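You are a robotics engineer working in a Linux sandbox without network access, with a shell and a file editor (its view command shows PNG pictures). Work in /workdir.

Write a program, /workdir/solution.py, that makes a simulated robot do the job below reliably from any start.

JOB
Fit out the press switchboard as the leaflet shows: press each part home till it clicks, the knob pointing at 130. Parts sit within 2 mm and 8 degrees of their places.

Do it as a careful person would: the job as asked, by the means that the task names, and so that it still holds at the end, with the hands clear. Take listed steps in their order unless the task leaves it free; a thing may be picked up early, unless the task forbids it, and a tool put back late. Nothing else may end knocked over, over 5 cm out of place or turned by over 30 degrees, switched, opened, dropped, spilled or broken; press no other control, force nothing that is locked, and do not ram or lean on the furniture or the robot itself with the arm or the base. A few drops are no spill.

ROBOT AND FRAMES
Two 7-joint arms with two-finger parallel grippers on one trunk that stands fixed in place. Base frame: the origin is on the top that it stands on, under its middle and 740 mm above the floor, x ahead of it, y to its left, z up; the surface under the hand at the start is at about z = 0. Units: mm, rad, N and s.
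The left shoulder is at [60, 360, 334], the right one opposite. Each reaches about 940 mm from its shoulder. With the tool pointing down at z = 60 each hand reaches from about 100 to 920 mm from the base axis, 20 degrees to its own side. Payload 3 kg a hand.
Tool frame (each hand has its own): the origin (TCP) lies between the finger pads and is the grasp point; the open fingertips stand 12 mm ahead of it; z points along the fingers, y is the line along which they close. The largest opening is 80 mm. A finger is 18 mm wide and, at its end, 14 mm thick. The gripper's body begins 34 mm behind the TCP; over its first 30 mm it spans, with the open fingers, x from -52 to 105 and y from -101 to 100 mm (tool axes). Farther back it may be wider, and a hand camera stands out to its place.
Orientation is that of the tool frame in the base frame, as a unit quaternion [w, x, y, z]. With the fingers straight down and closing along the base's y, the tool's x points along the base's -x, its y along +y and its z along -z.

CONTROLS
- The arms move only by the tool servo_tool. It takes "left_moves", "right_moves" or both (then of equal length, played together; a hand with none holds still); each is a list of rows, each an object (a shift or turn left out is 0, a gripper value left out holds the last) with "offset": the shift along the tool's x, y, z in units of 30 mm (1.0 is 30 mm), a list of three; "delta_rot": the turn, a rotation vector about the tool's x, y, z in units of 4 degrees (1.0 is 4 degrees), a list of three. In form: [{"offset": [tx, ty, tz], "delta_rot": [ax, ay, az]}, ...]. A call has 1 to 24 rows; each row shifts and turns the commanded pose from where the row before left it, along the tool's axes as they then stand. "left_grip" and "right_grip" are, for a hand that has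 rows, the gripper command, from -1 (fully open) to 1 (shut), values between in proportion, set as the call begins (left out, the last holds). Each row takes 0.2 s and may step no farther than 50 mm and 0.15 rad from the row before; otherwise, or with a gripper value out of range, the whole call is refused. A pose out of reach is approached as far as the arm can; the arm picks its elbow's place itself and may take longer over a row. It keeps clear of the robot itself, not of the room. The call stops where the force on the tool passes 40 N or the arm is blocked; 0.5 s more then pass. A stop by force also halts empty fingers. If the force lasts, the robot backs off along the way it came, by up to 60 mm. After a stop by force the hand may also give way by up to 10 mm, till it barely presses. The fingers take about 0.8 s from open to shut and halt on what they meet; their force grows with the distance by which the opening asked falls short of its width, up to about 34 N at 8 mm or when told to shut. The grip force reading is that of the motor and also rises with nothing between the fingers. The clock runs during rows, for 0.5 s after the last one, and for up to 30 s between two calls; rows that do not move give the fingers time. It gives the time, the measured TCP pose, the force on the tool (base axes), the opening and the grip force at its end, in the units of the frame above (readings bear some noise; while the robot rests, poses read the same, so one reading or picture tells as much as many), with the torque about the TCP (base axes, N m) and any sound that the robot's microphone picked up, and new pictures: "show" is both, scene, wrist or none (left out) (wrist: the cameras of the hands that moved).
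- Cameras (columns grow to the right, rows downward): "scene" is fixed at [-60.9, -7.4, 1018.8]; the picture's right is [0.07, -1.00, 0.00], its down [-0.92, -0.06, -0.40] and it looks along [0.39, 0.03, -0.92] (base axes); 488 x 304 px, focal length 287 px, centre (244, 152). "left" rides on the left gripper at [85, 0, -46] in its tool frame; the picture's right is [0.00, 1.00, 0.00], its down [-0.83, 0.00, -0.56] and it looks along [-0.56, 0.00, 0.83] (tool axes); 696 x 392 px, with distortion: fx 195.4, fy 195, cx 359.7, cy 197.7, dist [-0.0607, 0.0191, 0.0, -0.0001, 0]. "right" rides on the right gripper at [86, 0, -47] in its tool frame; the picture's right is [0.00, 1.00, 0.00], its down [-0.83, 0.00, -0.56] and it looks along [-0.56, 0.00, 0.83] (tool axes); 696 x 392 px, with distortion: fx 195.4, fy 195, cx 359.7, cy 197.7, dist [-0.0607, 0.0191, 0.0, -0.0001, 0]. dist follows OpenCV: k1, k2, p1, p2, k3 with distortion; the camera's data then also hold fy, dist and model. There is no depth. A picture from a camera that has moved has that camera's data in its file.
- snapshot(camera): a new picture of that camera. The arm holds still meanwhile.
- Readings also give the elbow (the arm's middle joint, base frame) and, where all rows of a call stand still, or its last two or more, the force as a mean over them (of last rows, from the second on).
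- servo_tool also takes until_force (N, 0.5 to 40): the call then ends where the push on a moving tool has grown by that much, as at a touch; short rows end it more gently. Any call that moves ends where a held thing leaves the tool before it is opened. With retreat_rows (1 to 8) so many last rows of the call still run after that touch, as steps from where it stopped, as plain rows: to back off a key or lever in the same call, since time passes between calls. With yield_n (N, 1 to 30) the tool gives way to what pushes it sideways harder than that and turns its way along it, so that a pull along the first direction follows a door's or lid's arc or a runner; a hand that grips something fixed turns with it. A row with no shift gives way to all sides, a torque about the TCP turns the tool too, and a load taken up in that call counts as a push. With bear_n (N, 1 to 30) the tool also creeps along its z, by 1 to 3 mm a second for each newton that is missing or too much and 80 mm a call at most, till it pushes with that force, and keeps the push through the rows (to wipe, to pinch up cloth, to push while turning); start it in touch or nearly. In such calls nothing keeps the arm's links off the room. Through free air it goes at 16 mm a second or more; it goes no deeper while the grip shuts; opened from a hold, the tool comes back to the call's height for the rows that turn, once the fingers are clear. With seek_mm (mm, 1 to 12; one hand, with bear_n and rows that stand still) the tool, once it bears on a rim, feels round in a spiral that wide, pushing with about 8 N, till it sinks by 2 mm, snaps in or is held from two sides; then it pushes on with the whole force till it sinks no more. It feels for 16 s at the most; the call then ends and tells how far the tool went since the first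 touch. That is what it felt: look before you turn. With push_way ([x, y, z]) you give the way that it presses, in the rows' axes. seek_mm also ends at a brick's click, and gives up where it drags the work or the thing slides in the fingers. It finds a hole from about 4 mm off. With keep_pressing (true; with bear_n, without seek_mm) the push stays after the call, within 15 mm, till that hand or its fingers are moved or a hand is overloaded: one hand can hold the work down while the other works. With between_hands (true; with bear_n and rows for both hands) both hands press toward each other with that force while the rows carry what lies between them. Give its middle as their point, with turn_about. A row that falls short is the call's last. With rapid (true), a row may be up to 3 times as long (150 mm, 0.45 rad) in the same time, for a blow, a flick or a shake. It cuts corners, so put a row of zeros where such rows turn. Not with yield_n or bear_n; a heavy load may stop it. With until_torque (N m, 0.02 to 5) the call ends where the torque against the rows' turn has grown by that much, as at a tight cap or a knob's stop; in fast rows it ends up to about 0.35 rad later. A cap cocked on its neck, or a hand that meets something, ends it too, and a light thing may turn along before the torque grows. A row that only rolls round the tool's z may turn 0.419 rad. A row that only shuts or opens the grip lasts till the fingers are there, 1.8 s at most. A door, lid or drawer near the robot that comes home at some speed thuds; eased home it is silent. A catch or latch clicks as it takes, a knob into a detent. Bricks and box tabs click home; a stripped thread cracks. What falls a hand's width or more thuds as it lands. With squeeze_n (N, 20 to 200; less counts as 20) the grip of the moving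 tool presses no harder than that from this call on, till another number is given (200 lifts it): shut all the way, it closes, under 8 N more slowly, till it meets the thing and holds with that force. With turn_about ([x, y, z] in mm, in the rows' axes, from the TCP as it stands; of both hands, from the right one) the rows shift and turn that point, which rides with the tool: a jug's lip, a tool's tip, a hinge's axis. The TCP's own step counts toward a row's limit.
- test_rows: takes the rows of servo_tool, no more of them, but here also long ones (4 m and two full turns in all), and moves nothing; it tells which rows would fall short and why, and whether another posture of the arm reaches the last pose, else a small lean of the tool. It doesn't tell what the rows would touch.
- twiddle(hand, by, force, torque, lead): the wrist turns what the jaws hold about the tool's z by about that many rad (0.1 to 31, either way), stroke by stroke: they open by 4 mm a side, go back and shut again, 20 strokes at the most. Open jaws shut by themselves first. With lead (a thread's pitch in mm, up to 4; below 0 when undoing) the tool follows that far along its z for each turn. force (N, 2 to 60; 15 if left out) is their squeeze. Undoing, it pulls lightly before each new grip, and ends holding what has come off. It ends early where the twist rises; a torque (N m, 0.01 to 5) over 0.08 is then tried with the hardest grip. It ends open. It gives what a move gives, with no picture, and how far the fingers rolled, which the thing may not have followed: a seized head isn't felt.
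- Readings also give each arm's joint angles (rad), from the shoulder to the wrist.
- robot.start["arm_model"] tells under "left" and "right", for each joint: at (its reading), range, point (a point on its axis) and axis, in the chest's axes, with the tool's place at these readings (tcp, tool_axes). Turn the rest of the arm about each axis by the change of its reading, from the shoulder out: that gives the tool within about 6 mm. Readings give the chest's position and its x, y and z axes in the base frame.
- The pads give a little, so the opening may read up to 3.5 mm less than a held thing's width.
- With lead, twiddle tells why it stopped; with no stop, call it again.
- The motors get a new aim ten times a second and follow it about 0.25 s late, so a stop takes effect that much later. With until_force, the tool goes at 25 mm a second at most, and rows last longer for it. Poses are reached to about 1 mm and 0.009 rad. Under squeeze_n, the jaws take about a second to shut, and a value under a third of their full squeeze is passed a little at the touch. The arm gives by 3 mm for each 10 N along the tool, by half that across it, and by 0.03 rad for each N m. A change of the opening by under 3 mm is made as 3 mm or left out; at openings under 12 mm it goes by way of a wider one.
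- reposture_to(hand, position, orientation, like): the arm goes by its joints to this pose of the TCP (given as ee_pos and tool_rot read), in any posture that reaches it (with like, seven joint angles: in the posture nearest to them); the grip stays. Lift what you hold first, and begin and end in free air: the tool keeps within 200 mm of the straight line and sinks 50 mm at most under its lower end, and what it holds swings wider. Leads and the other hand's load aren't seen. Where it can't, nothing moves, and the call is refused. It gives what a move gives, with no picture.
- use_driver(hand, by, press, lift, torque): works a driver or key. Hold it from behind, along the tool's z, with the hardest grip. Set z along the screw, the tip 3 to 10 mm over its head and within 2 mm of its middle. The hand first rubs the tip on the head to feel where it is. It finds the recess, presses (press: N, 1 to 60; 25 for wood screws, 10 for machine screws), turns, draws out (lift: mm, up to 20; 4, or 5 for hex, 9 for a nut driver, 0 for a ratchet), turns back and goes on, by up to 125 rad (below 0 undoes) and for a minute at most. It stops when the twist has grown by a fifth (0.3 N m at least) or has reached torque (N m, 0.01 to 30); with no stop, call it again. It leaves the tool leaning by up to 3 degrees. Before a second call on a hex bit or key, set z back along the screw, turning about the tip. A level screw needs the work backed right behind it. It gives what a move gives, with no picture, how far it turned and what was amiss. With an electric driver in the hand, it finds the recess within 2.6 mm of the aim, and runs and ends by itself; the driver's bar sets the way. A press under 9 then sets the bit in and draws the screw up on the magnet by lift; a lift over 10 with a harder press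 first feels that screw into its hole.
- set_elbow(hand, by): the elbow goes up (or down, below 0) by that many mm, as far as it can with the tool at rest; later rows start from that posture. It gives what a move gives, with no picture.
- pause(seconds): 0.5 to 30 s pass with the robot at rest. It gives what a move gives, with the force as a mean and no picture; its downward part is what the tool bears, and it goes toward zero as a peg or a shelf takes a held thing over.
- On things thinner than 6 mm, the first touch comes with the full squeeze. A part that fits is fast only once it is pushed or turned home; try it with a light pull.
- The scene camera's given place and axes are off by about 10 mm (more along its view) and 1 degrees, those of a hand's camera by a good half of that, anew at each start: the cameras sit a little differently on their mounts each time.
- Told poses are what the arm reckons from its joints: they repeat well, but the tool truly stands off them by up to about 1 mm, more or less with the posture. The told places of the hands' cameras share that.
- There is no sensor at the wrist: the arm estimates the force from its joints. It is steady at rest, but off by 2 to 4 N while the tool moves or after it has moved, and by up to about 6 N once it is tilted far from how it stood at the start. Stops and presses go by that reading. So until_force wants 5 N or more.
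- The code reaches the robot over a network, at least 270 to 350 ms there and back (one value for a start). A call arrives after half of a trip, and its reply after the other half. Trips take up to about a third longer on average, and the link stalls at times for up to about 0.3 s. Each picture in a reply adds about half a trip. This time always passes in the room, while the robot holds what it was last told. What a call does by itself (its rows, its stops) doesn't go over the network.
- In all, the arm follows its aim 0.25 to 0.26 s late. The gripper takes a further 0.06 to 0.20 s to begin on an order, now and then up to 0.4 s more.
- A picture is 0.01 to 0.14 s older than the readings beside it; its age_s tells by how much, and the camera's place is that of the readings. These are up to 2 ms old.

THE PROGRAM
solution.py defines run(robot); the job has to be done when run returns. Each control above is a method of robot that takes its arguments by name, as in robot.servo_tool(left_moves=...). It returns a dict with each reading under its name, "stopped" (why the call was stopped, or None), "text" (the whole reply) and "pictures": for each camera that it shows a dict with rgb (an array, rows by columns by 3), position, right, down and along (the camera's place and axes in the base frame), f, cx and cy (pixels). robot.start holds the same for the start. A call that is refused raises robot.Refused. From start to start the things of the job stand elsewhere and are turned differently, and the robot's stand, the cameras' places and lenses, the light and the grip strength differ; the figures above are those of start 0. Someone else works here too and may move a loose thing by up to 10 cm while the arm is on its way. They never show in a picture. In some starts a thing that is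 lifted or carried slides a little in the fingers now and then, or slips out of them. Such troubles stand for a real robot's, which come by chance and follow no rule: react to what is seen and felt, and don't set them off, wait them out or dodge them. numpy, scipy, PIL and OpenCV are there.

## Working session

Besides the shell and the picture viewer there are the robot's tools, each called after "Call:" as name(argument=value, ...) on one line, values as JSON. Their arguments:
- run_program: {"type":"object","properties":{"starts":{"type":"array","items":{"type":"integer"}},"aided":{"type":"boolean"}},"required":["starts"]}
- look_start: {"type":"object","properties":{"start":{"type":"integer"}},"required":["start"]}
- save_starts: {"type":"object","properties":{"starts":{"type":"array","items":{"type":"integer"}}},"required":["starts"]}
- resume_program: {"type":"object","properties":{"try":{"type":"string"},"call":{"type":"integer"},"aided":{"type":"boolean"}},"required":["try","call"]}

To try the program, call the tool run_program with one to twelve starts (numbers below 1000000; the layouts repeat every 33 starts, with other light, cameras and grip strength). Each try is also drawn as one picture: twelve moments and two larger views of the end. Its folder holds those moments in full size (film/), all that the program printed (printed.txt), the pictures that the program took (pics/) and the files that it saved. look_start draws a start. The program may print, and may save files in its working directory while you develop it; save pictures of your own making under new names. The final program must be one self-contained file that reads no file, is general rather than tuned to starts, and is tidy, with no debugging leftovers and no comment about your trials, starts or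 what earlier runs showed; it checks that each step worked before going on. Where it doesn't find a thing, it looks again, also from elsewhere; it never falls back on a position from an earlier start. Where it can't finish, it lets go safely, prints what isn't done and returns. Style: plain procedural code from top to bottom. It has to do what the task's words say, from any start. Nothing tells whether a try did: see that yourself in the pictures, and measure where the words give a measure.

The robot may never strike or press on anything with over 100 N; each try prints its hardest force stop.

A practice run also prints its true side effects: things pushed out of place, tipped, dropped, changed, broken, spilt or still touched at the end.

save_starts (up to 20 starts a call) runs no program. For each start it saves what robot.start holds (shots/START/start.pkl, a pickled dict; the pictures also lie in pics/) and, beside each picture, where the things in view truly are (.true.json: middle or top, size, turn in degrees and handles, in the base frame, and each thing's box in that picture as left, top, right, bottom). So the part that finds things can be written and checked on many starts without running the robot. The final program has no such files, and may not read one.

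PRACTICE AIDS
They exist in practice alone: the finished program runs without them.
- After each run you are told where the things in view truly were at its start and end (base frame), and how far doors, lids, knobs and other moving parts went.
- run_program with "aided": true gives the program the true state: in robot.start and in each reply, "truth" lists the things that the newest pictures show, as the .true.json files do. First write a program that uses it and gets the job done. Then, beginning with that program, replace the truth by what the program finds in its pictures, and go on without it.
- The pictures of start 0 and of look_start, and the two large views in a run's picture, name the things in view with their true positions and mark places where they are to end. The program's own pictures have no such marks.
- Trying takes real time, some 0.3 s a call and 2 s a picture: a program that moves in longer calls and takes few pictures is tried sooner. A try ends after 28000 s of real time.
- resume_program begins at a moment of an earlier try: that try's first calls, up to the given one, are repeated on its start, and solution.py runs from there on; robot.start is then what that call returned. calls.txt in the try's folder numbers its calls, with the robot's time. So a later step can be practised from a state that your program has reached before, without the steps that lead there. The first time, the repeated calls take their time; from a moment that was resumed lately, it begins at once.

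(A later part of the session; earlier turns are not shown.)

```bash
cd /workdir; cat dev/p3_arm.py
```

```text
# ---------------------------------------------------------------- the arms' geometry

SHOULDER = {"left": np.array([60.0, 360.0, 334.0]), "right": np.array([60.0, -360.0, 334.0])}
SENSE = {"left": np.array([-1, 1, -1, 1, -1, 1, -1.0]), "right": np.ones(7)}
UPPER_ARM, FOREARM, WRIST = np.array([82.5, 0, 316]), np.array([-82.5, 0, 384]), np.array([-88.0, 0, 207])
JOINT_LOW = np.array([-2.862, -1.728, -2.862, 0.105, -2.862, -0.576, -3.648])
JOINT_HIGH = np.array([2.862, 1.728, 2.862, 3.037, 2.862, 2.6, 2.077])
PARKED = np.array([-1.1, -0.65, 0.0, 2.4, 0.0, 1.39, -0.8])
CAMERA = pose([85, 0, -46], np.array([[0, 1, 0], [-0.8266, 0, -0.5628], [-0.5628, 0, 0.8266]]).T)

# Balls (x, y, z, radius) that cover the links, each in the frame that it rides on.
LINK_BALLS = [np.array(balls, float) for balls in (
    [[-85, 0, -290, 85], [-10, 0, -280, 85], [0, 0, -190, 66], [0, 0, -110, 64]],
    [[0, -60, -10, 66], [0, 60, 0, 66], [0, 0, 0, 62]],
    [[0, 15, 85, 62], [0, 0, 165, 60], [20, 15, 240, 62], [82, 52, 316, 60], [82, -52, 316, 60]],
    [[-65, -15, 75, 62], [-82, 0, 160, 58]],
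    [[0, 45, -160, 48], [0, 80, -85, 42], [0, 70, 0, 56], [0, 0, 0, 56]],
    [[-88, 0, -20, 52], [-88, 0, 25, 48], [-88, 0, 65, 46]],
    [[0, y, z, 30] for y in (-78, -39, 0, 39, 78) for z in (-58, -98)]
    + [[0, 65, -142, 30], [-42, 0, -66, 26], [88, 0, -64, 25], [50, 0, -86, 12]]
    + [[0, y, z, 15] for y in (-52, -18, 18, 52) for z in (-22, 0)])]
RADII = np.concatenate([balls[:, 3] for balls in LINK_BALLS])
LINK_OF = np.concatenate([[i] * len(balls) for i, balls in enumerate(LINK_BALLS)])
SELF_PAIRS = np.nonzero(LINK_OF[None] >= LINK_OF[:, None] + np.where(LINK_OF[:, None] < 2, 3, 4))


def hand_points(width):
    """Points on the two fingers, opened to this width, and on the rest of the hand, in the tool frame."""
    sections = [(12, 7, 0, 13), (9.5, 9, 0, 14), (2, 9, 0, 14), (-6, 9, 0, 15), (-15, 10, 9, 21), (-25, 10.5, 12, 26),
                (-34, 10.5, 2, 26)]
    fingers = np.vstack([lattice((-x, 0, x), side * (width / 2 + np.linspace(inner, outer, 3)), [z])
                         for z, x, inner, outer in sections for side in (-1, 1)])
    along = np.linspace(-102, 102, 17)
    ring = np.linspace(0, 2 * np.pi, 12, endpoint=False)
    body = np.vstack([
        lattice((-17, 0, 17), along, [-34]), lattice((-20, 20), along, (-42, -58, -75, -92, -110)),
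        lattice((-52, -42, -33), (-17, -6, 6, 17), [-46]), lattice([-52], (-17, -6, 6, 17), (-58, -70, -83)),
        carry(pose([88, 0, -63], CAMERA[:3, :3]), lattice((-15, 0, 15), (-13, 0, 13), (-13, 0, 13))),
        [[35, 0, -88], [50, 0, -82], [65, 0, -76]],
        np.column_stack([44 * np.cos(ring), 44 * np.sin(ring), np.full(12, -116)])])
    return fingers, body


def link_frames(hand, joints):
    """Places and axes of the links, from the foot to the tool, for postures (n, 7)."""
    q = np.atleast_2d(joints) * SENSE[hand]
    shoulder = np.broadcast_to(SHOULDER[hand], (len(q), 3))
    first = about(2, q[:, 0])
    upper = first @ about(1, q[:, 1]) @ about(2, q[:, 2])
    elbow = shoulder + upper @ UPPER_ARM
    fore = upper @ about(1, q[:, 3])
    wrist = elbow + fore @ FOREARM
    fifth = fore @ about(2, q[:, 4])
    sixth = fifth @ about(1, q[:, 5])
    return [(shoulder, np.broadcast_to(np.eye(3), first.shape)), (shoulder, first), (shoulder, upper), (elbow, fore),
            (wrist, fifth), (wrist, sixth), (wrist + sixth @ WRIST, sixth @ about(2, q[:, 6]))]


def tool_pose(hand, joints):
    place, rot = link_frames(hand, joints)[-1]
    return pose(place[0], rot[0])


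def ball_places(hand, joints):
    return np.concatenate([place[:, None] + balls[:, :3] @ rot.transpose(0, 2, 1)
                           for (place, rot), balls in zip(link_frames(hand, joints), LINK_BALLS)], 1)


def postures(hand, tool, steps=72):
    """All postures that reach a tool pose, for a row of angles of the last joint."""
    q7 = np.linspace(JOINT_LOW[6] + 0.08, JOINT_HIGH[6] - 0.08, steps) * SENSE[hand][6]
    sixth = tool[:3, :3] @ about(2, -q7)
    reach = tool[:3, 3] - sixth @ WRIST - SHOULDER[hand]
    a, b = np.linalg.norm(UPPER_ARM), np.linalg.norm(FOREARM)
    cos_bend = ((reach ** 2).sum(1) - a * a - b * b) / (2 * a * b)
    q4 = np.arccos(np.clip(cos_bend, -1, 1)) + np.arctan2(82.5, 316) + np.arctan2(82.5, 384)
    in_fore = about(1, -q4) @ UPPER_ARM + FOREARM
    in_sixth = np.einsum("nji,nj->ni", sixth, reach)
    sin5 = -in_sixth[:, 1] / in_fore[:, 0]
    valid = (np.abs(cos_bend) < 1) & (np.abs(sin5) < 1)
    q4, q7, sixth, in_fore, in_sixth, sin5 = (v[valid] for v in (q4, q7, sixth, in_fore, in_sixth, sin5))
    found = []
    for q5 in (np.arcsin(sin5), np.pi - np.arcsin(sin5)):
        q6 = np.arctan2(in_fore[:, 0] * np.cos(q5), in_fore[:, 2]) - np.arctan2(in_sixth[:, 0], in_sixth[:, 2])
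        upper = sixth @ about(1, -q6) @ about(2, -q5) @ about(1, -q4)
        for s in (1, -1):
            found.append(np.column_stack([
                np.arctan2(s * upper[:, 1, 2], s * upper[:, 0, 2]), s * np.arccos(np.clip(upper[:, 2, 2], -1, 1)),
                np.arctan2(s * upper[:, 2, 1], -s * upper[:, 2, 0]), q4, q5, q6, q7]))
    q = np.vstack(found) * SENSE[hand]
    q[:, :6] = (q[:, :6] + np.pi) % (2 * np.pi) - np.pi
    return q[np.all((q > JOINT_LOW + 0.05) & (q < JOINT_HIGH - 0.05), axis=1)]


def joints_of(job, hand):
    return np.array(job["now"][hand + "_joint angles"])


def other(hand):
    return HANDS[1 - HANDS.index(hand)]


def room_left(hand, joints, blocks, other_joints, links=7):
    """Least distance of the arm's first links from the room, and of the arm from itself and the other arm."""
    balls = ball_places(hand, joints).astype(np.float32)
    moving = (LINK_OF > 1) & (LINK_OF < links)
    to_room = clearance(balls[:, moving], blocks, RADII[moving])
    i, j = SELF_PAIRS
    to_self = (np.linalg.norm(balls[:, i] - balls[:, j], axis=2) - RADII[i] - RADII[j]).min(1)
    others = ball_places(other(hand), other_joints)[0].astype(np.float32)
    squares = (balls ** 2).sum(2)[:, :, None] + (others ** 2).sum(1) - 2 * balls @ others.T
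    to_other = (np.sqrt(np.maximum(squares, 0)) - RADII[:, None] - RADII).min((1, 2))
    return to_room, np.minimum(to_self - 10, to_other - 40)


def strain(hand, joints, blocks):
    """How awkward postures are: near limits, stretched, elbow low or close to something. Infinite if unsafe."""
    to_room, to_robot = room_left(hand, joints, blocks, PARKED, links=6)
    margin = np.minimum(joints - JOINT_LOW, JOINT_HIGH - joints)
    frames = link_frames(hand, joints)
    cost = (np.maximum(0, 1 - margin / 0.35) ** 2).sum(1) * 2 + np.maximum(0, 1.2 - joints[:, 3]) * 3
    cost += np.maximum(0, 560 - frames[3][0][:, 2]) / 200 + joints ** 2 @ [0.1, 0, 0.1, 0, 0.05, 0, 0]
    across = -np.sign(SHOULDER[hand][1]) * frames[4][0][:, 1]
    cost += np.maximum(0, across - 120) / 70 + np.maximum(0, 45 - to_room) / 25 + np.maximum(0, 45 - to_robot) / 25
    return np.where((to_room > 12) & (to_robot > 12), cost, np.inf)


def best_posture(hand, tools, blocks, near=None):
    """The posture at the first of some nearby tool poses from which the rest are reached most easily; its cost."""
    cost = later = None
    for tool in tools[::-1]:
        q = postures(hand, tool)
        if not len(q):
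            return None, np.inf
        own = strain(hand, q, blocks)
        if later is not None:
            change = np.abs(q[:, None] - later[None]).max(2)
            own = np.maximum(own, np.where(change < 0.7, cost + np.maximum(0, change - 0.3) * 3, np.inf).min(1))
        cost, later = own, q
    total = cost if near is None else cost + 0.25 * np.linalg.norm(later - near, axis=1)
    best = total.argmin()
    return (later[best], total[best]) if np.isfinite(total[best]) else (None, np.inf)


# ---------------------------------------------------------------- moving

def measured(job, hand):
    w, x, y, z = job["now"][hand + "_tool_rot"]
    return pose(job["now"][hand + "_ee_pos"] + job["shift"][hand], Rotation.from_quat([x, y, z, w]).as_matrix())


def opening(job, hand):
    return job["now"][hand + "_gripper_width"]


def let_slip(job, hand):
    """Whether a part that the hand had taken has left it."""
    return bool(job["held"][hand]) and opening(job, hand) < 0.3 * job["held"][hand]


def note_reply(job, hand, reply, aim):
    """Keep a reply and the pose that the hand is now told to hold; True if it got there."""
    job["now"] = reply
    if reply.get("heard"):
        job["heard"].append(str(reply["heard"]))
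    distance, angle = gap(aim, measured(job, hand))
    arrived = not reply["stopped"] and distance < 4 and angle < 0.04
    job["aim"][hand] = aim if arrived else measured(job, hand)
    return arrived


def follow(job, hand, tools, **options):
    """Take the tool through some poses, one a row; True if it got to the last."""
    steps = [inverse(a) @ b for a, b in zip([job["aim"][hand], *tools], tools)]
    rows = [{"offset": (step[:3, 3] / 30).tolist(), "delta_rot": (np.degrees(turn_vector(step[:3, :3])) / 4).tolist()}
            for step in steps]
    return note_reply(job, hand, job["robot"].servo_tool(**{hand + "_moves": rows}, **options), tools[-1])


def move(job, hand, goal, step=20.0, **options):
    """Move the tool on a straight line, by step mm a row; True if it got there."""
    start = job["aim"][hand]
    distance, angle = gap(start, goal)
    count = int(np.clip(np.ceil(max(distance / step, angle / 0.1)), 1, 24))
    change = np.append(goal[:3, 3] - start[:3, 3], turn_vector(goal[:3, :3] @ start[:3, :3].T))
    return follow(job, hand, [nudged(start, change * (k + 1) / count, start[:3, 3]) for k in range(count)], **options)


def hold_still(job, hand, rows=1, **options):
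    return note_reply(job, hand, job["robot"].servo_tool(**{hand + "_moves": [{}] * rows}, **options), job["aim"][hand])


def set_opening(job, hand, width, **options):
    hold_still(job, hand, **{hand + "_grip": float(np.clip(1 - width / 40, -1, 1))}, **options)


def ways_free(job, hand, starts, ends, blocks):
    """Which straight ways through the joints keep clear, or as clear as their ends let them.

    A held part also stays low and over the bench.
    """
    share = np.linspace(0, 1, int(np.abs(ends - starts).max() / 0.09) + 3)
    q = (starts[:, None] * (1 - share[:, None]) + ends[:, None] * share[:, None]).reshape(-1, 7)
    rooms = list(room_left(hand, q, blocks, joints_of(job, other(hand))))
    if job["held"][hand]:
        place, rot = link_frames(hand, q)[-1]
        on_board = carry(inverse(job["board"]), place)
        rooms += [clearance((place + rot[:, :, 2] * 10)[:, None], blocks, 40.0),
                  np.minimum(on_board - [-330, -480, 0], [300, 700, 450] - on_board).min(1)]
    free = np.ones(len(starts), bool)
    for room, wanted in zip(rooms, (30, 18, 15, 0)):
        room = room.reshape(len(starts), -1)
        easing = np.minimum(room[:, :1] + 60 * share, room[:, -1:] + 60 * (1 - share)) - 3
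        free &= np.all(room >= np.minimum(wanted, easing), axis=1)
    return free


def shortened(job, hand, path, blocks):
    """A row of postures without those that can be left out; the first is dropped too."""
    if len(path) < 2:
        return []
    free = ways_free(job, hand, np.tile(path[0], (len(path) - 1, 1)), np.array(path[1:]), blocks)
    farthest = np.nonzero(free)[0].max(initial=0) + 1
    return [path[farthest]] + shortened(job, hand, path[farthest:], blocks)


def find_path(job, hand, start, goal, blocks):
    """Postures to go through, the goal last, found by growing trees from both ends; None if there is no way."""
    random, trees = np.random.default_rng(0), ([[start]], [[goal]])
    easy, tried = np.array([0, -0.1, 0, 2.0, 0, 1.1, 0]), set()
    for spread in np.linspace(0.1, 0.7, 10):
        pairs = sorted(set(itertools.product(*(range(len(tree)) for tree in trees))) - tried,
                       key=lambda pair: np.linalg.norm(trees[0][pair[0]][-1] - trees[1][pair[1]][-1]))[:40]
        tried.update(pairs)
        joined = [trees[0][i] + trees[1][j][::-1] for i, j in pairs]
        ends = np.array([(trees[0][i][-1], trees[1][j][-1]) for i, j in pairs]).reshape(-1, 2, 7)
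        free = ways_free(job, hand, ends[:, 0], ends[:, 1], blocks) if pairs else []
        if np.any(free):
            path = min(itertools.compress(joined, free), key=lambda p: np.linalg.norm(np.diff(p, axis=0), axis=1).sum())
            return shortened(job, hand, path, blocks)
        for tree in trees:
            share, lift = random.uniform(0, 1, (2, 50, 1))
            via = start * (1 - share) + goal * share
            via += (easy - via) * lift * [0.3, 1, 0.6, 1, 0.6, 1, 0] + random.normal(0, spread, via.shape)
            tips = np.array([branch[-1] for branch in tree])
            distances, nearest = cKDTree(tips).query(via)
            via = tips[nearest] + (via - tips[nearest]) * np.minimum(1, 1.2 / distances)[:, None]
            via = np.clip(via, JOINT_LOW + 0.15, JOINT_HIGH - 0.15)
            to_room, to_robot = room_left(hand, via, blocks, joints_of(job, other(hand)))
            good = (to_room > 35) & (to_robot > 20) & ways_free(job, hand, tips[nearest], via, blocks)
            tree += [tree[k] + [q] for k, q in zip(nearest[good], via[good])]
    return None


def level_path(job, hand, start, goal, blocks):
    """Postures, the goal last, that carry the tool low and in short steps along a straight line; None if there are none."""
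    ends = link_frames(hand, np.array([start, goal]))[-1][0]
    count = int(max(np.linalg.norm(ends[1] - ends[0]) / 110, np.abs(goal - start).max() / 0.55)) + 2
    for lift in (15, 35, 60, 90, 130):
        path = [start]
        for blend, place in zip(np.linspace(start, goal, count + 1)[1:-1], np.linspace(*ends, count + 1)[1:-1]):
            options = postures(hand, pose([*place[:2], ends[:, 2].max() + lift], tool_pose(hand, blend)[:3, :3]))
            to_room, to_robot = room_left(hand, options, blocks, PARKED) if len(options) else (0, 0)
            options = options[(to_room > 25) & (to_robot > 15) & (np.abs(options - path[-1]).max(1) < 1.2)]
            if not len(options):
                break
            path.append(options[np.linalg.norm(options - (blend + path[-1]) / 2, axis=1).argmin()])
        else:
            path = np.array(path + [goal])
            if np.abs(path[-1] - path[-2]).max() < 1.4 and ways_free(job, hand, path[:-1], path[1:], blocks).all():
                return list(path[1:])
    return None


def glide(job, hand, joints, tool):
    """The tool's way of a move by the joints, gone in rows; given up where the elbow comes near something."""
    start = joints_of(job, hand)
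    postures_on_way = np.linspace(start, joints, int(np.abs(joints - start) @ [20, 20, 15, 15, 8, 8, 8]) + 2)[1:]
    tools = [tool_pose(hand, q) for q in postures_on_way[:-1]] + [tool]
    for first in range(0, len(tools), 12):
        arrived = follow(job, hand, tools[first:first + 12])
        if not arrived or room_left(hand, joints_of(job, hand), obstacles(job), PARKED, links=5)[0] < 20:
            log(job, "glide failed", hand, job["now"]["stopped"], brief(measured(job, hand), tools[min(first + 11, len(tools) - 1)]))  # DEV
            return False
    return True


def swing(job, hand, joints, tool):
    """One move by the joints, halved while the tool would stray far from a straight line."""
    start = joints_of(job, hand)
    places = link_frames(hand, np.linspace(start, joints, 9))[-1][0]
    stray = np.linalg.norm(places - np.linspace(places[0], places[-1], 9), axis=1).max()
    if stray > 150 or places[:, 2].min() < min(places[0, 2], places[-1, 2]) - 35:
        middle = (start + joints) / 2
        if not swing(job, hand, middle, tool_pose(hand, middle)):
            return False
    x, y, z, w = Rotation.from_matrix(tool[:3, :3]).as_quat().tolist()
    try:
        reply = job["robot"].reposture_to(hand=hand, position=(tool[:3, 3] - job["shift"][hand]).tolist(),
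                                          orientation=[w, x, y, z], like=joints.tolist())
    except job["robot"].Refused:
        log(job, "refused", hand, np.round(start, 2).tolist(), np.round(joints, 2).tolist())  # DEV
        return glide(job, hand, joints, tool)
    if reply["stopped"]:  # DEV
        log(job, "swing stopped", hand, np.round(joints, 2), reply[hand + "_joint angles"], reply["stopped"])  # DEV
    return note_reply(job, hand, reply, tool)


def travel(job, hand, joints, tool=None):
    """Bring the arm to a posture through free air, the other arm parked first; True if it got there."""
    if joints is not PARKED and np.abs(joints_of(job, other(hand)) - PARKED).max() > 0.4:
        travel(job, other(hand), PARKED)
    way = job, hand, joints_of(job, hand), joints, airspace(job)
    path = job["held"][hand] and level_path(*way) or find_path(*way)
    if job["held"][hand]: log(job, "  carry", level_path(*way) is not None, path and [tool_pose(hand, q)[:3, 3].round().tolist() for q in path])  # DEV
    if path is None:
        log(job, "no path", hand, np.round(joints_of(job, hand), 2).tolist(), np.round(joints, 2).tolist())  # DEV
        return False
    tools = [tool_pose(hand, q) for q in path[:-1]] + [tool_pose(hand, joints) if tool is None else tool]
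    for q, at in zip(path, tools):
        before = joints_of(job, hand)
        if not swing(job, hand, q, at):
            if job["now"]["stopped"] and not let_slip(job, hand):
                swing(job, hand, before, tool_pose(hand, before))
            return False
    return True


def viewpoints(job, hand, eye, target, blocks):
    """Ways to hold the camera at eye with the target in view and clear of the fingers, the easiest first."""
    ahead = unit(np.asarray(target, float) - eye)
    base = unit(np.cross(ahead, [0.3, 1, 0.1]))
    found = []
    for roll in np.arange(12) * np.pi / 6:
        right = turn(ahead * roll) @ base
        for nod in (0.05, 0.4):
            camera = pose(eye, np.column_stack([right, np.cross(ahead, right), ahead]) @ about(0, -nod))
            tool = camera @ inverse(CAMERA)
            tool[:3, :3] = turn(turn_vector(tool[:3, :3]))
            hand_balls = LINK_BALLS[-1]
            if clearance(carry(tool, hand_balls[:, :3]), blocks, hand_balls[:, 3]) < 22:
                continue
            joints, cost = best_posture(hand, [tool], blocks, near=joints_of(job, hand))
            if joints is not None:
                found.append((cost + nod, joints, tool))
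    return sorted(found, key=lambda way: way[0])
```

```bash
cd /workdir; cat dev/p5_plan.py
```

```text
# ---------------------------------------------------------------- choosing grips

# Where a part can be taken: the axis along which the jaws close and two corners of what lies between them.
LAMP_GRIPS = [(1, (-4, -10.7, 0), (4, 10.7, 14)), (2, (-4.5, -4.5, -11), (4.5, 4.5, 18))]
GRIPS = {"fuse": [(0, (-22, -6.5, 8), (22, 6.5, 25)), (0, (-30, -11, 0), (30, 11, 8)), (1, (-20, -7.2, 8), (20, 7.2, 25)),
                  (1, (-28, -12, 0), (28, 12, 8)), (2, (-12, -6.5, 0), (12, 6.5, 26))],
         "relay": [(0, (-18, -13, 2), (18, 13, 40)), (1, (-16, -15, 2), (16, 15, 40))]
         + [(2, (x - 4, y - 4, -11), (x + 4, y + 4, 42)) for x, y in RELAY_PINS],
         "timer": [(0, (-22, -20, 2), (22, 20, 54)), (1, (-20, -22, 2), (20, 22, 54))]
         + [(2, (x - 4, y - 4, -11), (x + 4, y + 4, 56)) for x, y in TIMER_PINS],
         "red lamp": LAMP_GRIPS, "green lamp": LAMP_GRIPS,
         "knob": [(1, (-4, -16, 0), (4, 16, 16)), (2, (-10, -10, 0), (10, 10, 20))],
         "cover": [(0, (-14.5, -29, 0), (14.5, 29, 22)), (1, (-14, -29.5, 0), (14, 29.5, 22))]}
# A grasp: the tool's pose in the part's frame and at the pick, the width held, the opening that clears the whole
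# part, and a number shared by the grasps that differ by a shift alone.
GRASP = np.dtype([("tool", float, (4, 4)), ("pick", float, (4, 4)), ("width", float), ("spread", float),
                  ("cost", float), ("family", int)])
FLOOR = [block([-500, -500, -50], [500, 500, 0])]
LIFT, HOVER = 85.0, 45.0


@functools.cache
def grasp_table(kind):
    """All ways to hold a part; they cost less the more of the pads bears on it and the nearer to its middle."""
    cells, points, found = lattice(np.arange(-8.5, 9), [0], np.arange(-8.5, 9)), HULLS[kind]["points"], []
    for axis, low, high in GRIPS[kind]:
        middle, half, face = np.add(low, high) / 2, np.subtract(high, low) / 2, np.arange(3) != axis
        closing, across = np.eye(3)[axis], np.eye(3)[face]
        centres = middle + lattice(*(np.linspace(-h - 3, h + 3, 11 + 2 * (h > 6)) for h in half[face])) @ across
        in_the_way = [shape["points"] for shape in SHAPES[kind]
                      if np.abs(shape["points"][:, axis] - middle[axis]).max() > half[axis] + 2]
        spread = min(80, 2 * np.abs(points[:, axis] - middle[axis]).max() + 11)
        for lean, roll in itertools.product(np.radians(np.arange(0, 360, 4)), (1, -1)):
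            ahead = [np.sin(lean), -np.cos(lean)] @ across
            rot = np.column_stack([np.cross(roll * closing, ahead), roll * closing, ahead])
            spots = centres[:, None] + cells @ rot.T
            touch = np.all(np.abs(spots - middle) < half, axis=2)
            area = np.maximum(touch.sum(1), 1)
            off = (spots * touch[..., None]).sum(1) / area[:, None] - SHAPES[kind][0]["middle"]
            good = (area > 58) & ((centres - 3 * ahead) @ ahead - (points @ ahead).min() < 28)
            for solid_points in in_the_way:
                over = (spots > solid_points.min(0) - 1.5) & (spots < solid_points.max(0) + 1.5)
                good &= ~over[..., face].all(2).any(1)
            grasps = np.zeros(good.sum(), GRASP)
            grasps["tool"] = pose(rot=rot)
            grasps["tool"][:, :3, 3] = centres[good] - 3 * ahead
            grasps["cost"] = (110 / area + np.abs(off) @ (face / [6, 6, 30]))[good] + (axis == 2)
            grasps["width"], grasps["spread"], grasps["family"] = 2 * half[axis], spread, len(found)
            found.append(grasps)
    return np.concatenate(found)


def tightness(tools, widths, spreads, blocks):
    """How little room the hand has at each of some tool poses; infinite where it might touch something."""
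    costs = np.full(len(tools), np.inf)
    downward = (tools[:, 2, 2] < -0.15) & (np.abs(tools[:, 2, 1]) < 0.55)
    for width, spread in set(zip(widths[downward], spreads[downward])):
        which = np.nonzero(downward & (widths == width) & (spreads == spread))[0]
        shut, body = hand_points(width)
        fingers = np.vstack([shut, hand_points(spread)[0]])
        costs[which] = 0
        for points, least, enough, weight in ((fingers[::19], 1.3, 2, 0), (body[::13], 4, 5, 0), (fingers, 1.3, 4, 1), (body, 4, 14, 1)):
            if len(which):
                placed = points @ tools[which, :3, :3].transpose(0, 2, 1) + tools[which, None, :3, 3]
                room = clearance(placed, blocks, far=enough)
                costs[which] += np.where(room > least, weight * ((enough - room) / (enough - least)) ** 2, np.inf)
                which = which[room > least]
    return costs


def cheapest(grasps, extra):
    """The grasps that remain possible once a cost is added to each, the cheapest first."""
    grasps = grasps[np.isfinite(extra)]
    grasps["cost"] += extra[np.isfinite(extra)]
    return grasps[np.argsort(grasps["cost"])]


def distinct(grasps):
    return grasps[np.sort(np.unique(grasps["family"], return_index=True)[1])]


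def pickings(kind, at, blocks):
    """The grasps that can take a part where it lies. Round parts are taken from any side, and jaws that would
    have to close on a slant may also close on the level."""
    spins = [0.0]
    if kind in ROUND:
        spins = np.arctan2(-at[2, 1], -at[2, 0]) + np.arange(6 if abs(at[2, 2]) > 0.7 else 1) * np.pi / 6
    found, middle = [], middle_of(kind, at)
    for spin, axis in itertools.product(spins, range(3)):
        frame, table = at @ pose(rot=about(2, spin)), grasp_table(kind)
        closing = frame[:3, axis]
        slant = np.arcsin(np.clip(closing[2], -1, 1))
        for righted in ([] if abs(slant) > 0.6 else [0] if abs(slant) < 0.1 else [0, 1]):
            stance = nudged(frame, np.append([0, 0, 0], righted * slant * unit(np.cross(UP, closing))), middle)
            grasps = table[(np.abs(table["tool"][:, axis, 1]) > 0.5) & (table["tool"][:, :3, 2] @ stance[2, :3] < -0.15)]
            grasps["pick"], grasps["tool"] = stance @ grasps["tool"], pose(rot=about(2, spin)) @ grasps["tool"]
            grasps["family"] += 10000 * len(found)
            grasps["cost"] += 2 * righted
            found.append(grasps)
    grasps = np.concatenate(found)
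    return cheapest(grasps, tightness(grasps["pick"], grasps["width"], grasps["spread"], blocks))


def puttings(grasps, target, blocks, seated):
    """Those of some grasps that can also let go of the part at a target; upright ones cost less."""
    tools = target @ grasps["tool"]
    spreads = grasps["width"] + 8 if seated else grasps["spread"]
    return cheapest(grasps, tightness(tools, grasps["width"], spreads, blocks) + (1 + tools[:, 2, 2]) * (3 if seated else 1))


def effort(job, hand, tool, height, blocks):
    """How hard it is for an arm to come down on a tool pose from a height; harder where that has failed before."""
    key = hand, height, *(tool[:3] * [20, 20, 20, 0.1]).round().ravel()
    if key not in job["efforts"]:
        failures = sum(arm == hand and np.all(np.less(gap(at, tool), (15, 0.3))) for arm, at in job["failed"])
        job["efforts"][key] = best_posture(hand, [shifted(tool, height * UP), tool], blocks)[1] / 2 + 4 * failures
    return job["efforts"][key]


def easiest_leg(job, legs, blocks, hands, worst=np.inf):
    """Of some (cost, grasp, pick, target), the one that an arm does most easily; None if there is none below worst."""
    best = None
    for (cost, grasp, pick, target), hand in itertools.product(sorted(legs, key=lambda leg: leg[0]), hands):
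        for tool, height in ((pick, LIFT), (target @ grasp["tool"], HOVER)):
            if tool is not None and cost < worst:
                cost += effort(job, hand, tool, height, blocks)
        if cost < worst:
            worst, best = cost, {"hand": hand, "grasp": grasp, "pick": pick, "target": target, "cost": cost, "seated": False}
    return best


def seat_poses(job, kind):
    """The poses in which a part fits the next free seat of its kind."""
    seat = next(seat for wanted, seat in job["to do"] if wanted == kind)
    count = {"fuse": 2, "cover": 2, "red lamp": 20, "green lamp": 20}.get(kind, 1)
    return [job["board"] @ pose(seat, about(2, 2 * np.pi * k / count)) for k in range(count)]


def seating_legs(job, kind, grasps, blocks):
    """The ways to seat a part in some grasps; the knob is best held so that the camera sees its pointer."""
    if kind == "knob":
        facing = unit((grasps["tool"] @ CAMERA)[:, :3, 3] - 20 * UP)[:, 2]
        grasps = cheapest(grasps, 10 * np.maximum(0, 0.6 - facing))
    return [(grasp["cost"], grasp, grasp["pick"], target) for target in seat_poses(job, kind)
            for grasp in distinct(puttings(grasps, target, blocks, True))]


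def standing(blocks):
    """The blocks that rise above the mat."""
    return [(frame, half) for frame, half in blocks if frame[2, 3] + np.abs(frame[2, :3]) @ half > MAT_TOP + 5]


def free_spots(job, kind, blocks):
    """Roomy places on the mat or the bench, well off the mat's edge, some within easy reach of each arm."""
    places = lattice(np.arange(-280, 101, 20), np.arange(-440, 461, 20), [0])
    beyond = (np.abs(places[:, :2]) - [140, 380]).max(1)
    places[:, 2] = MAT_TOP * (beyond < 0)
    places = carry(job["board"], places[np.abs(beyond) > HULLS[kind]["radius"] + 25 * (beyond > 0) + 5])
    room = clearance(places[:, None] + 10 * UP, standing(blocks) + job["reserved"], far=130)
    spots = []
    for hand in HANDS:
        distance = np.linalg.norm((places - SHOULDER[hand])[:, :2], axis=1)
        merit = np.where(room > HULLS[kind]["radius"] + 10, room - np.maximum(0, np.abs(distance - 440) - 120), -np.inf)
        for _ in range(6):
            best = merit.argmax()
            spots += [places[best]] * bool(merit[best] > -300 and not any((places[best] == spot).all() for spot in spots))
            merit[np.linalg.norm(places - places[best], axis=1) < 90] = -np.inf
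    return spots


def carrying_cost(job, *places):
    """A cost for the length of a way, and more for its stretch over the switchboard."""
    way = carry(inverse(job["board"]), np.linspace(places[:-1], places[1:], 20))
    over = np.all(np.abs(way[..., :2]) < [115, 160], axis=2).mean(0)
    return np.linalg.norm(np.diff(places, axis=0), axis=1) @ (0.0007 + 0.003 * over)


def layings(job, kind, grasps, way, down, blocks, hands):
    """For a part that is to rest on way instead of down: its pose on the floor, the pose to let go in, some grasps.

    Where the hand can't turn it all the way, it is left to tip over by the rest.
    """
    flat = laid(kind, np.eye(3), way, np.zeros(3), 0.0)
    for lowest in unit([way, way.round(), way + 0.2 * down, way + 0.4 * down]):
        release = laid(kind, flat[:3, :3], lowest, np.zeros(3), 0.0)
        found = (grasp for grasp in distinct(puttings(grasps, release, FLOOR, False))
                 if any(effort(job, hand, grasp["pick"], LIFT, blocks) < 6 for hand in hands))
        found = [grasp for k, grasp in zip(range(37), found) if k in (0, 1, 2, 3, 6, 10, 16, 24, 36)]
        if found or way @ down < -0.5:
            break
    found = np.array(found, GRASP)
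    found["cost"] += 5 * gap(flat, release)[1]
    return flat, release, found


def best_laying(job, part, grasps, blocks, hands, worst):
    """The leg that lays the part down where it is best taken to its seat from, or else on another face or spot."""
    kind, down = part["kind"], -part["pose"][2, :3]
    moves = np.array([pose(spot, about(2, yaw)) for spot in free_spots(job, kind, blocks) for yaw in np.arange(12) * np.pi / 6])
    here, seat = part["pose"][:3, 3], seat_poses(job, kind)[0][:3, 3]
    detours = np.array([carrying_cost(job, here, at[:3, 3], seat) for at in moves]) - carrying_cost(job, here, seat)
    options = []
    for way in rest_ways(kind, down):
        flat, release, firsts = layings(job, kind, grasps, way, down, blocks, hands)
        if not len(firsts):
            continue
        onward, seconds = seating_legs(job, kind, pickings(kind, flat, FLOOR), blocks), []
        for hand in job["hands"]:
            legs = [(cost, grasp, None, target) for cost, grasp, _, target in onward]
            for _ in range(3):
                leg = easiest_leg(job, legs, blocks, [hand])
                seconds += [leg] * bool(leg)
                legs = [other_leg for other_leg in legs if leg and other_leg[1]["family"] != leg["grasp"]["family"]]
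        both = np.concatenate([firsts, np.array([leg["grasp"] for leg in seconds], GRASP)])
        tools = [release @ grasp["tool"] for grasp in firsts] + [flat @ leg["grasp"]["tool"] for leg in seconds]
        extra = np.array([tightness(moves @ tool, np.full(len(moves), grasp["width"]), np.full(len(moves), grasp["spread"]), blocks)
                          - tightness(tool[None], grasp["width"][None], grasp["spread"][None], FLOOR) for tool, grasp in zip(tools, both)]).T
        extra[:, :len(firsts)] += detours[:, None]
        for at, costs in zip(moves, extra + both["cost"]):
            there = [(cost, grasp, grasp["pick"], at @ release) for cost, grasp in zip(costs, firsts)]
            onward = [(cost, leg["grasp"], at @ flat @ leg["grasp"]["tool"], leg["target"]) for cost, leg in zip(costs[len(firsts):], seconds)]
            stuck = 16 + 4 * (way @ down > 0.9)
            options.append((costs[:len(firsts)].min() + costs[len(firsts):].min(initial=stuck), there, onward, stuck))
    best, weighed = None, 0
    for least, there, onward, stuck in sorted(options, key=lambda option: option[0]):
        weighed += best is not None
        if least >= worst or (weighed > 150 and best["onward"]):
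            break
        second = easiest_leg(job, onward, blocks, job["hands"], worst - min(leg[0] for leg in there))
        rest = second["cost"] if second else stuck
        first = easiest_leg(job, there, blocks, hands, worst - rest)
        if first:
            worst = first["cost"] + rest
            best = {**first, "cost": worst, "onward": second}
    return best


def plan_leg(job, part, grasps=None, hands=None):
    """What to do next with a part, or with one that a hand holds in a given grasp: seat it, or lay it down anew."""
    blocks, hands, job["efforts"] = obstacles(job, part), hands or job["hands"], {}
    for give in (0, 20, 45):
        if grasps is None or not len(grasps):
            grasps = pickings(part["kind"], part["pose"], obstacles(job, part, give))
    due = part["kind"] == job["to do"][0][0]
    direct = easiest_leg(job, seating_legs(job, part["kind"], grasps, blocks), blocks, hands) if due else None
    if direct and direct["cost"] < 6:
        return {**direct, "seated": True}
    laying = best_laying(job, part, grasps, blocks, hands, cost_of(direct))
    return laying or (direct and {**direct, "seated": True})


def cost_of(leg):
    return leg["cost"] if leg else np.inf


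def loose_parts(job):
    return [part for part in job["parts"] if part["pose"] is not None and not part["seated"]]


def in_the_way(job, part, worst):
    """The loose parts that block a much easier plan for a part; the room that this plan needs is kept free."""
    wish = plan_leg({**job, "parts": [thing for thing in job["parts"] if thing["seated"]]}, part)
    if cost_of(wish) + 3 >= worst:
        return []
    last = wish.get("onward") or wish
    tools, grasps = np.array([wish["pick"], last["target"] @ last["grasp"]["tool"]]), np.array([wish["grasp"], last["grasp"]], GRASP)
    job["reserved"] += [block([-52, -102, -116], [108, 102, 12], tool @ pose(40 * UP * k)) for tool in tools for k in (0, -1)]
    costs = [(tightness(tools, grasps["width"], grasps["spread"], part_blocks(thing["kind"], thing["pose"])).sum(), thing)
             for thing in loose_parts(job) if thing is not part]
    return [thing for cost, thing in costs if cost > 1]


def next_leg(job, kind):
    """The part to take next, with its leg: one of this kind, or one that is in its way."""
    wanted = [part for part in loose_parts(job) if part["kind"] == kind]
    plans = [(part, plan_leg(job, part)) for part in wanted]
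    log(job, "plans", kind, [describe(job, leg) for _, leg in plans])  # DEV
    best = min(plans, key=lambda plan: cost_of(plan[1]), default=(None, None))
    for part in wanted if cost_of(best[1]) > 14 else []:
        for blocker in in_the_way(job, part, cost_of(best[1])):
            leg = plan_leg(job, blocker)
            log(job, "clearing", blocker["kind"], describe(job, leg))  # DEV
            if leg:
                return blocker, leg
    return best
```

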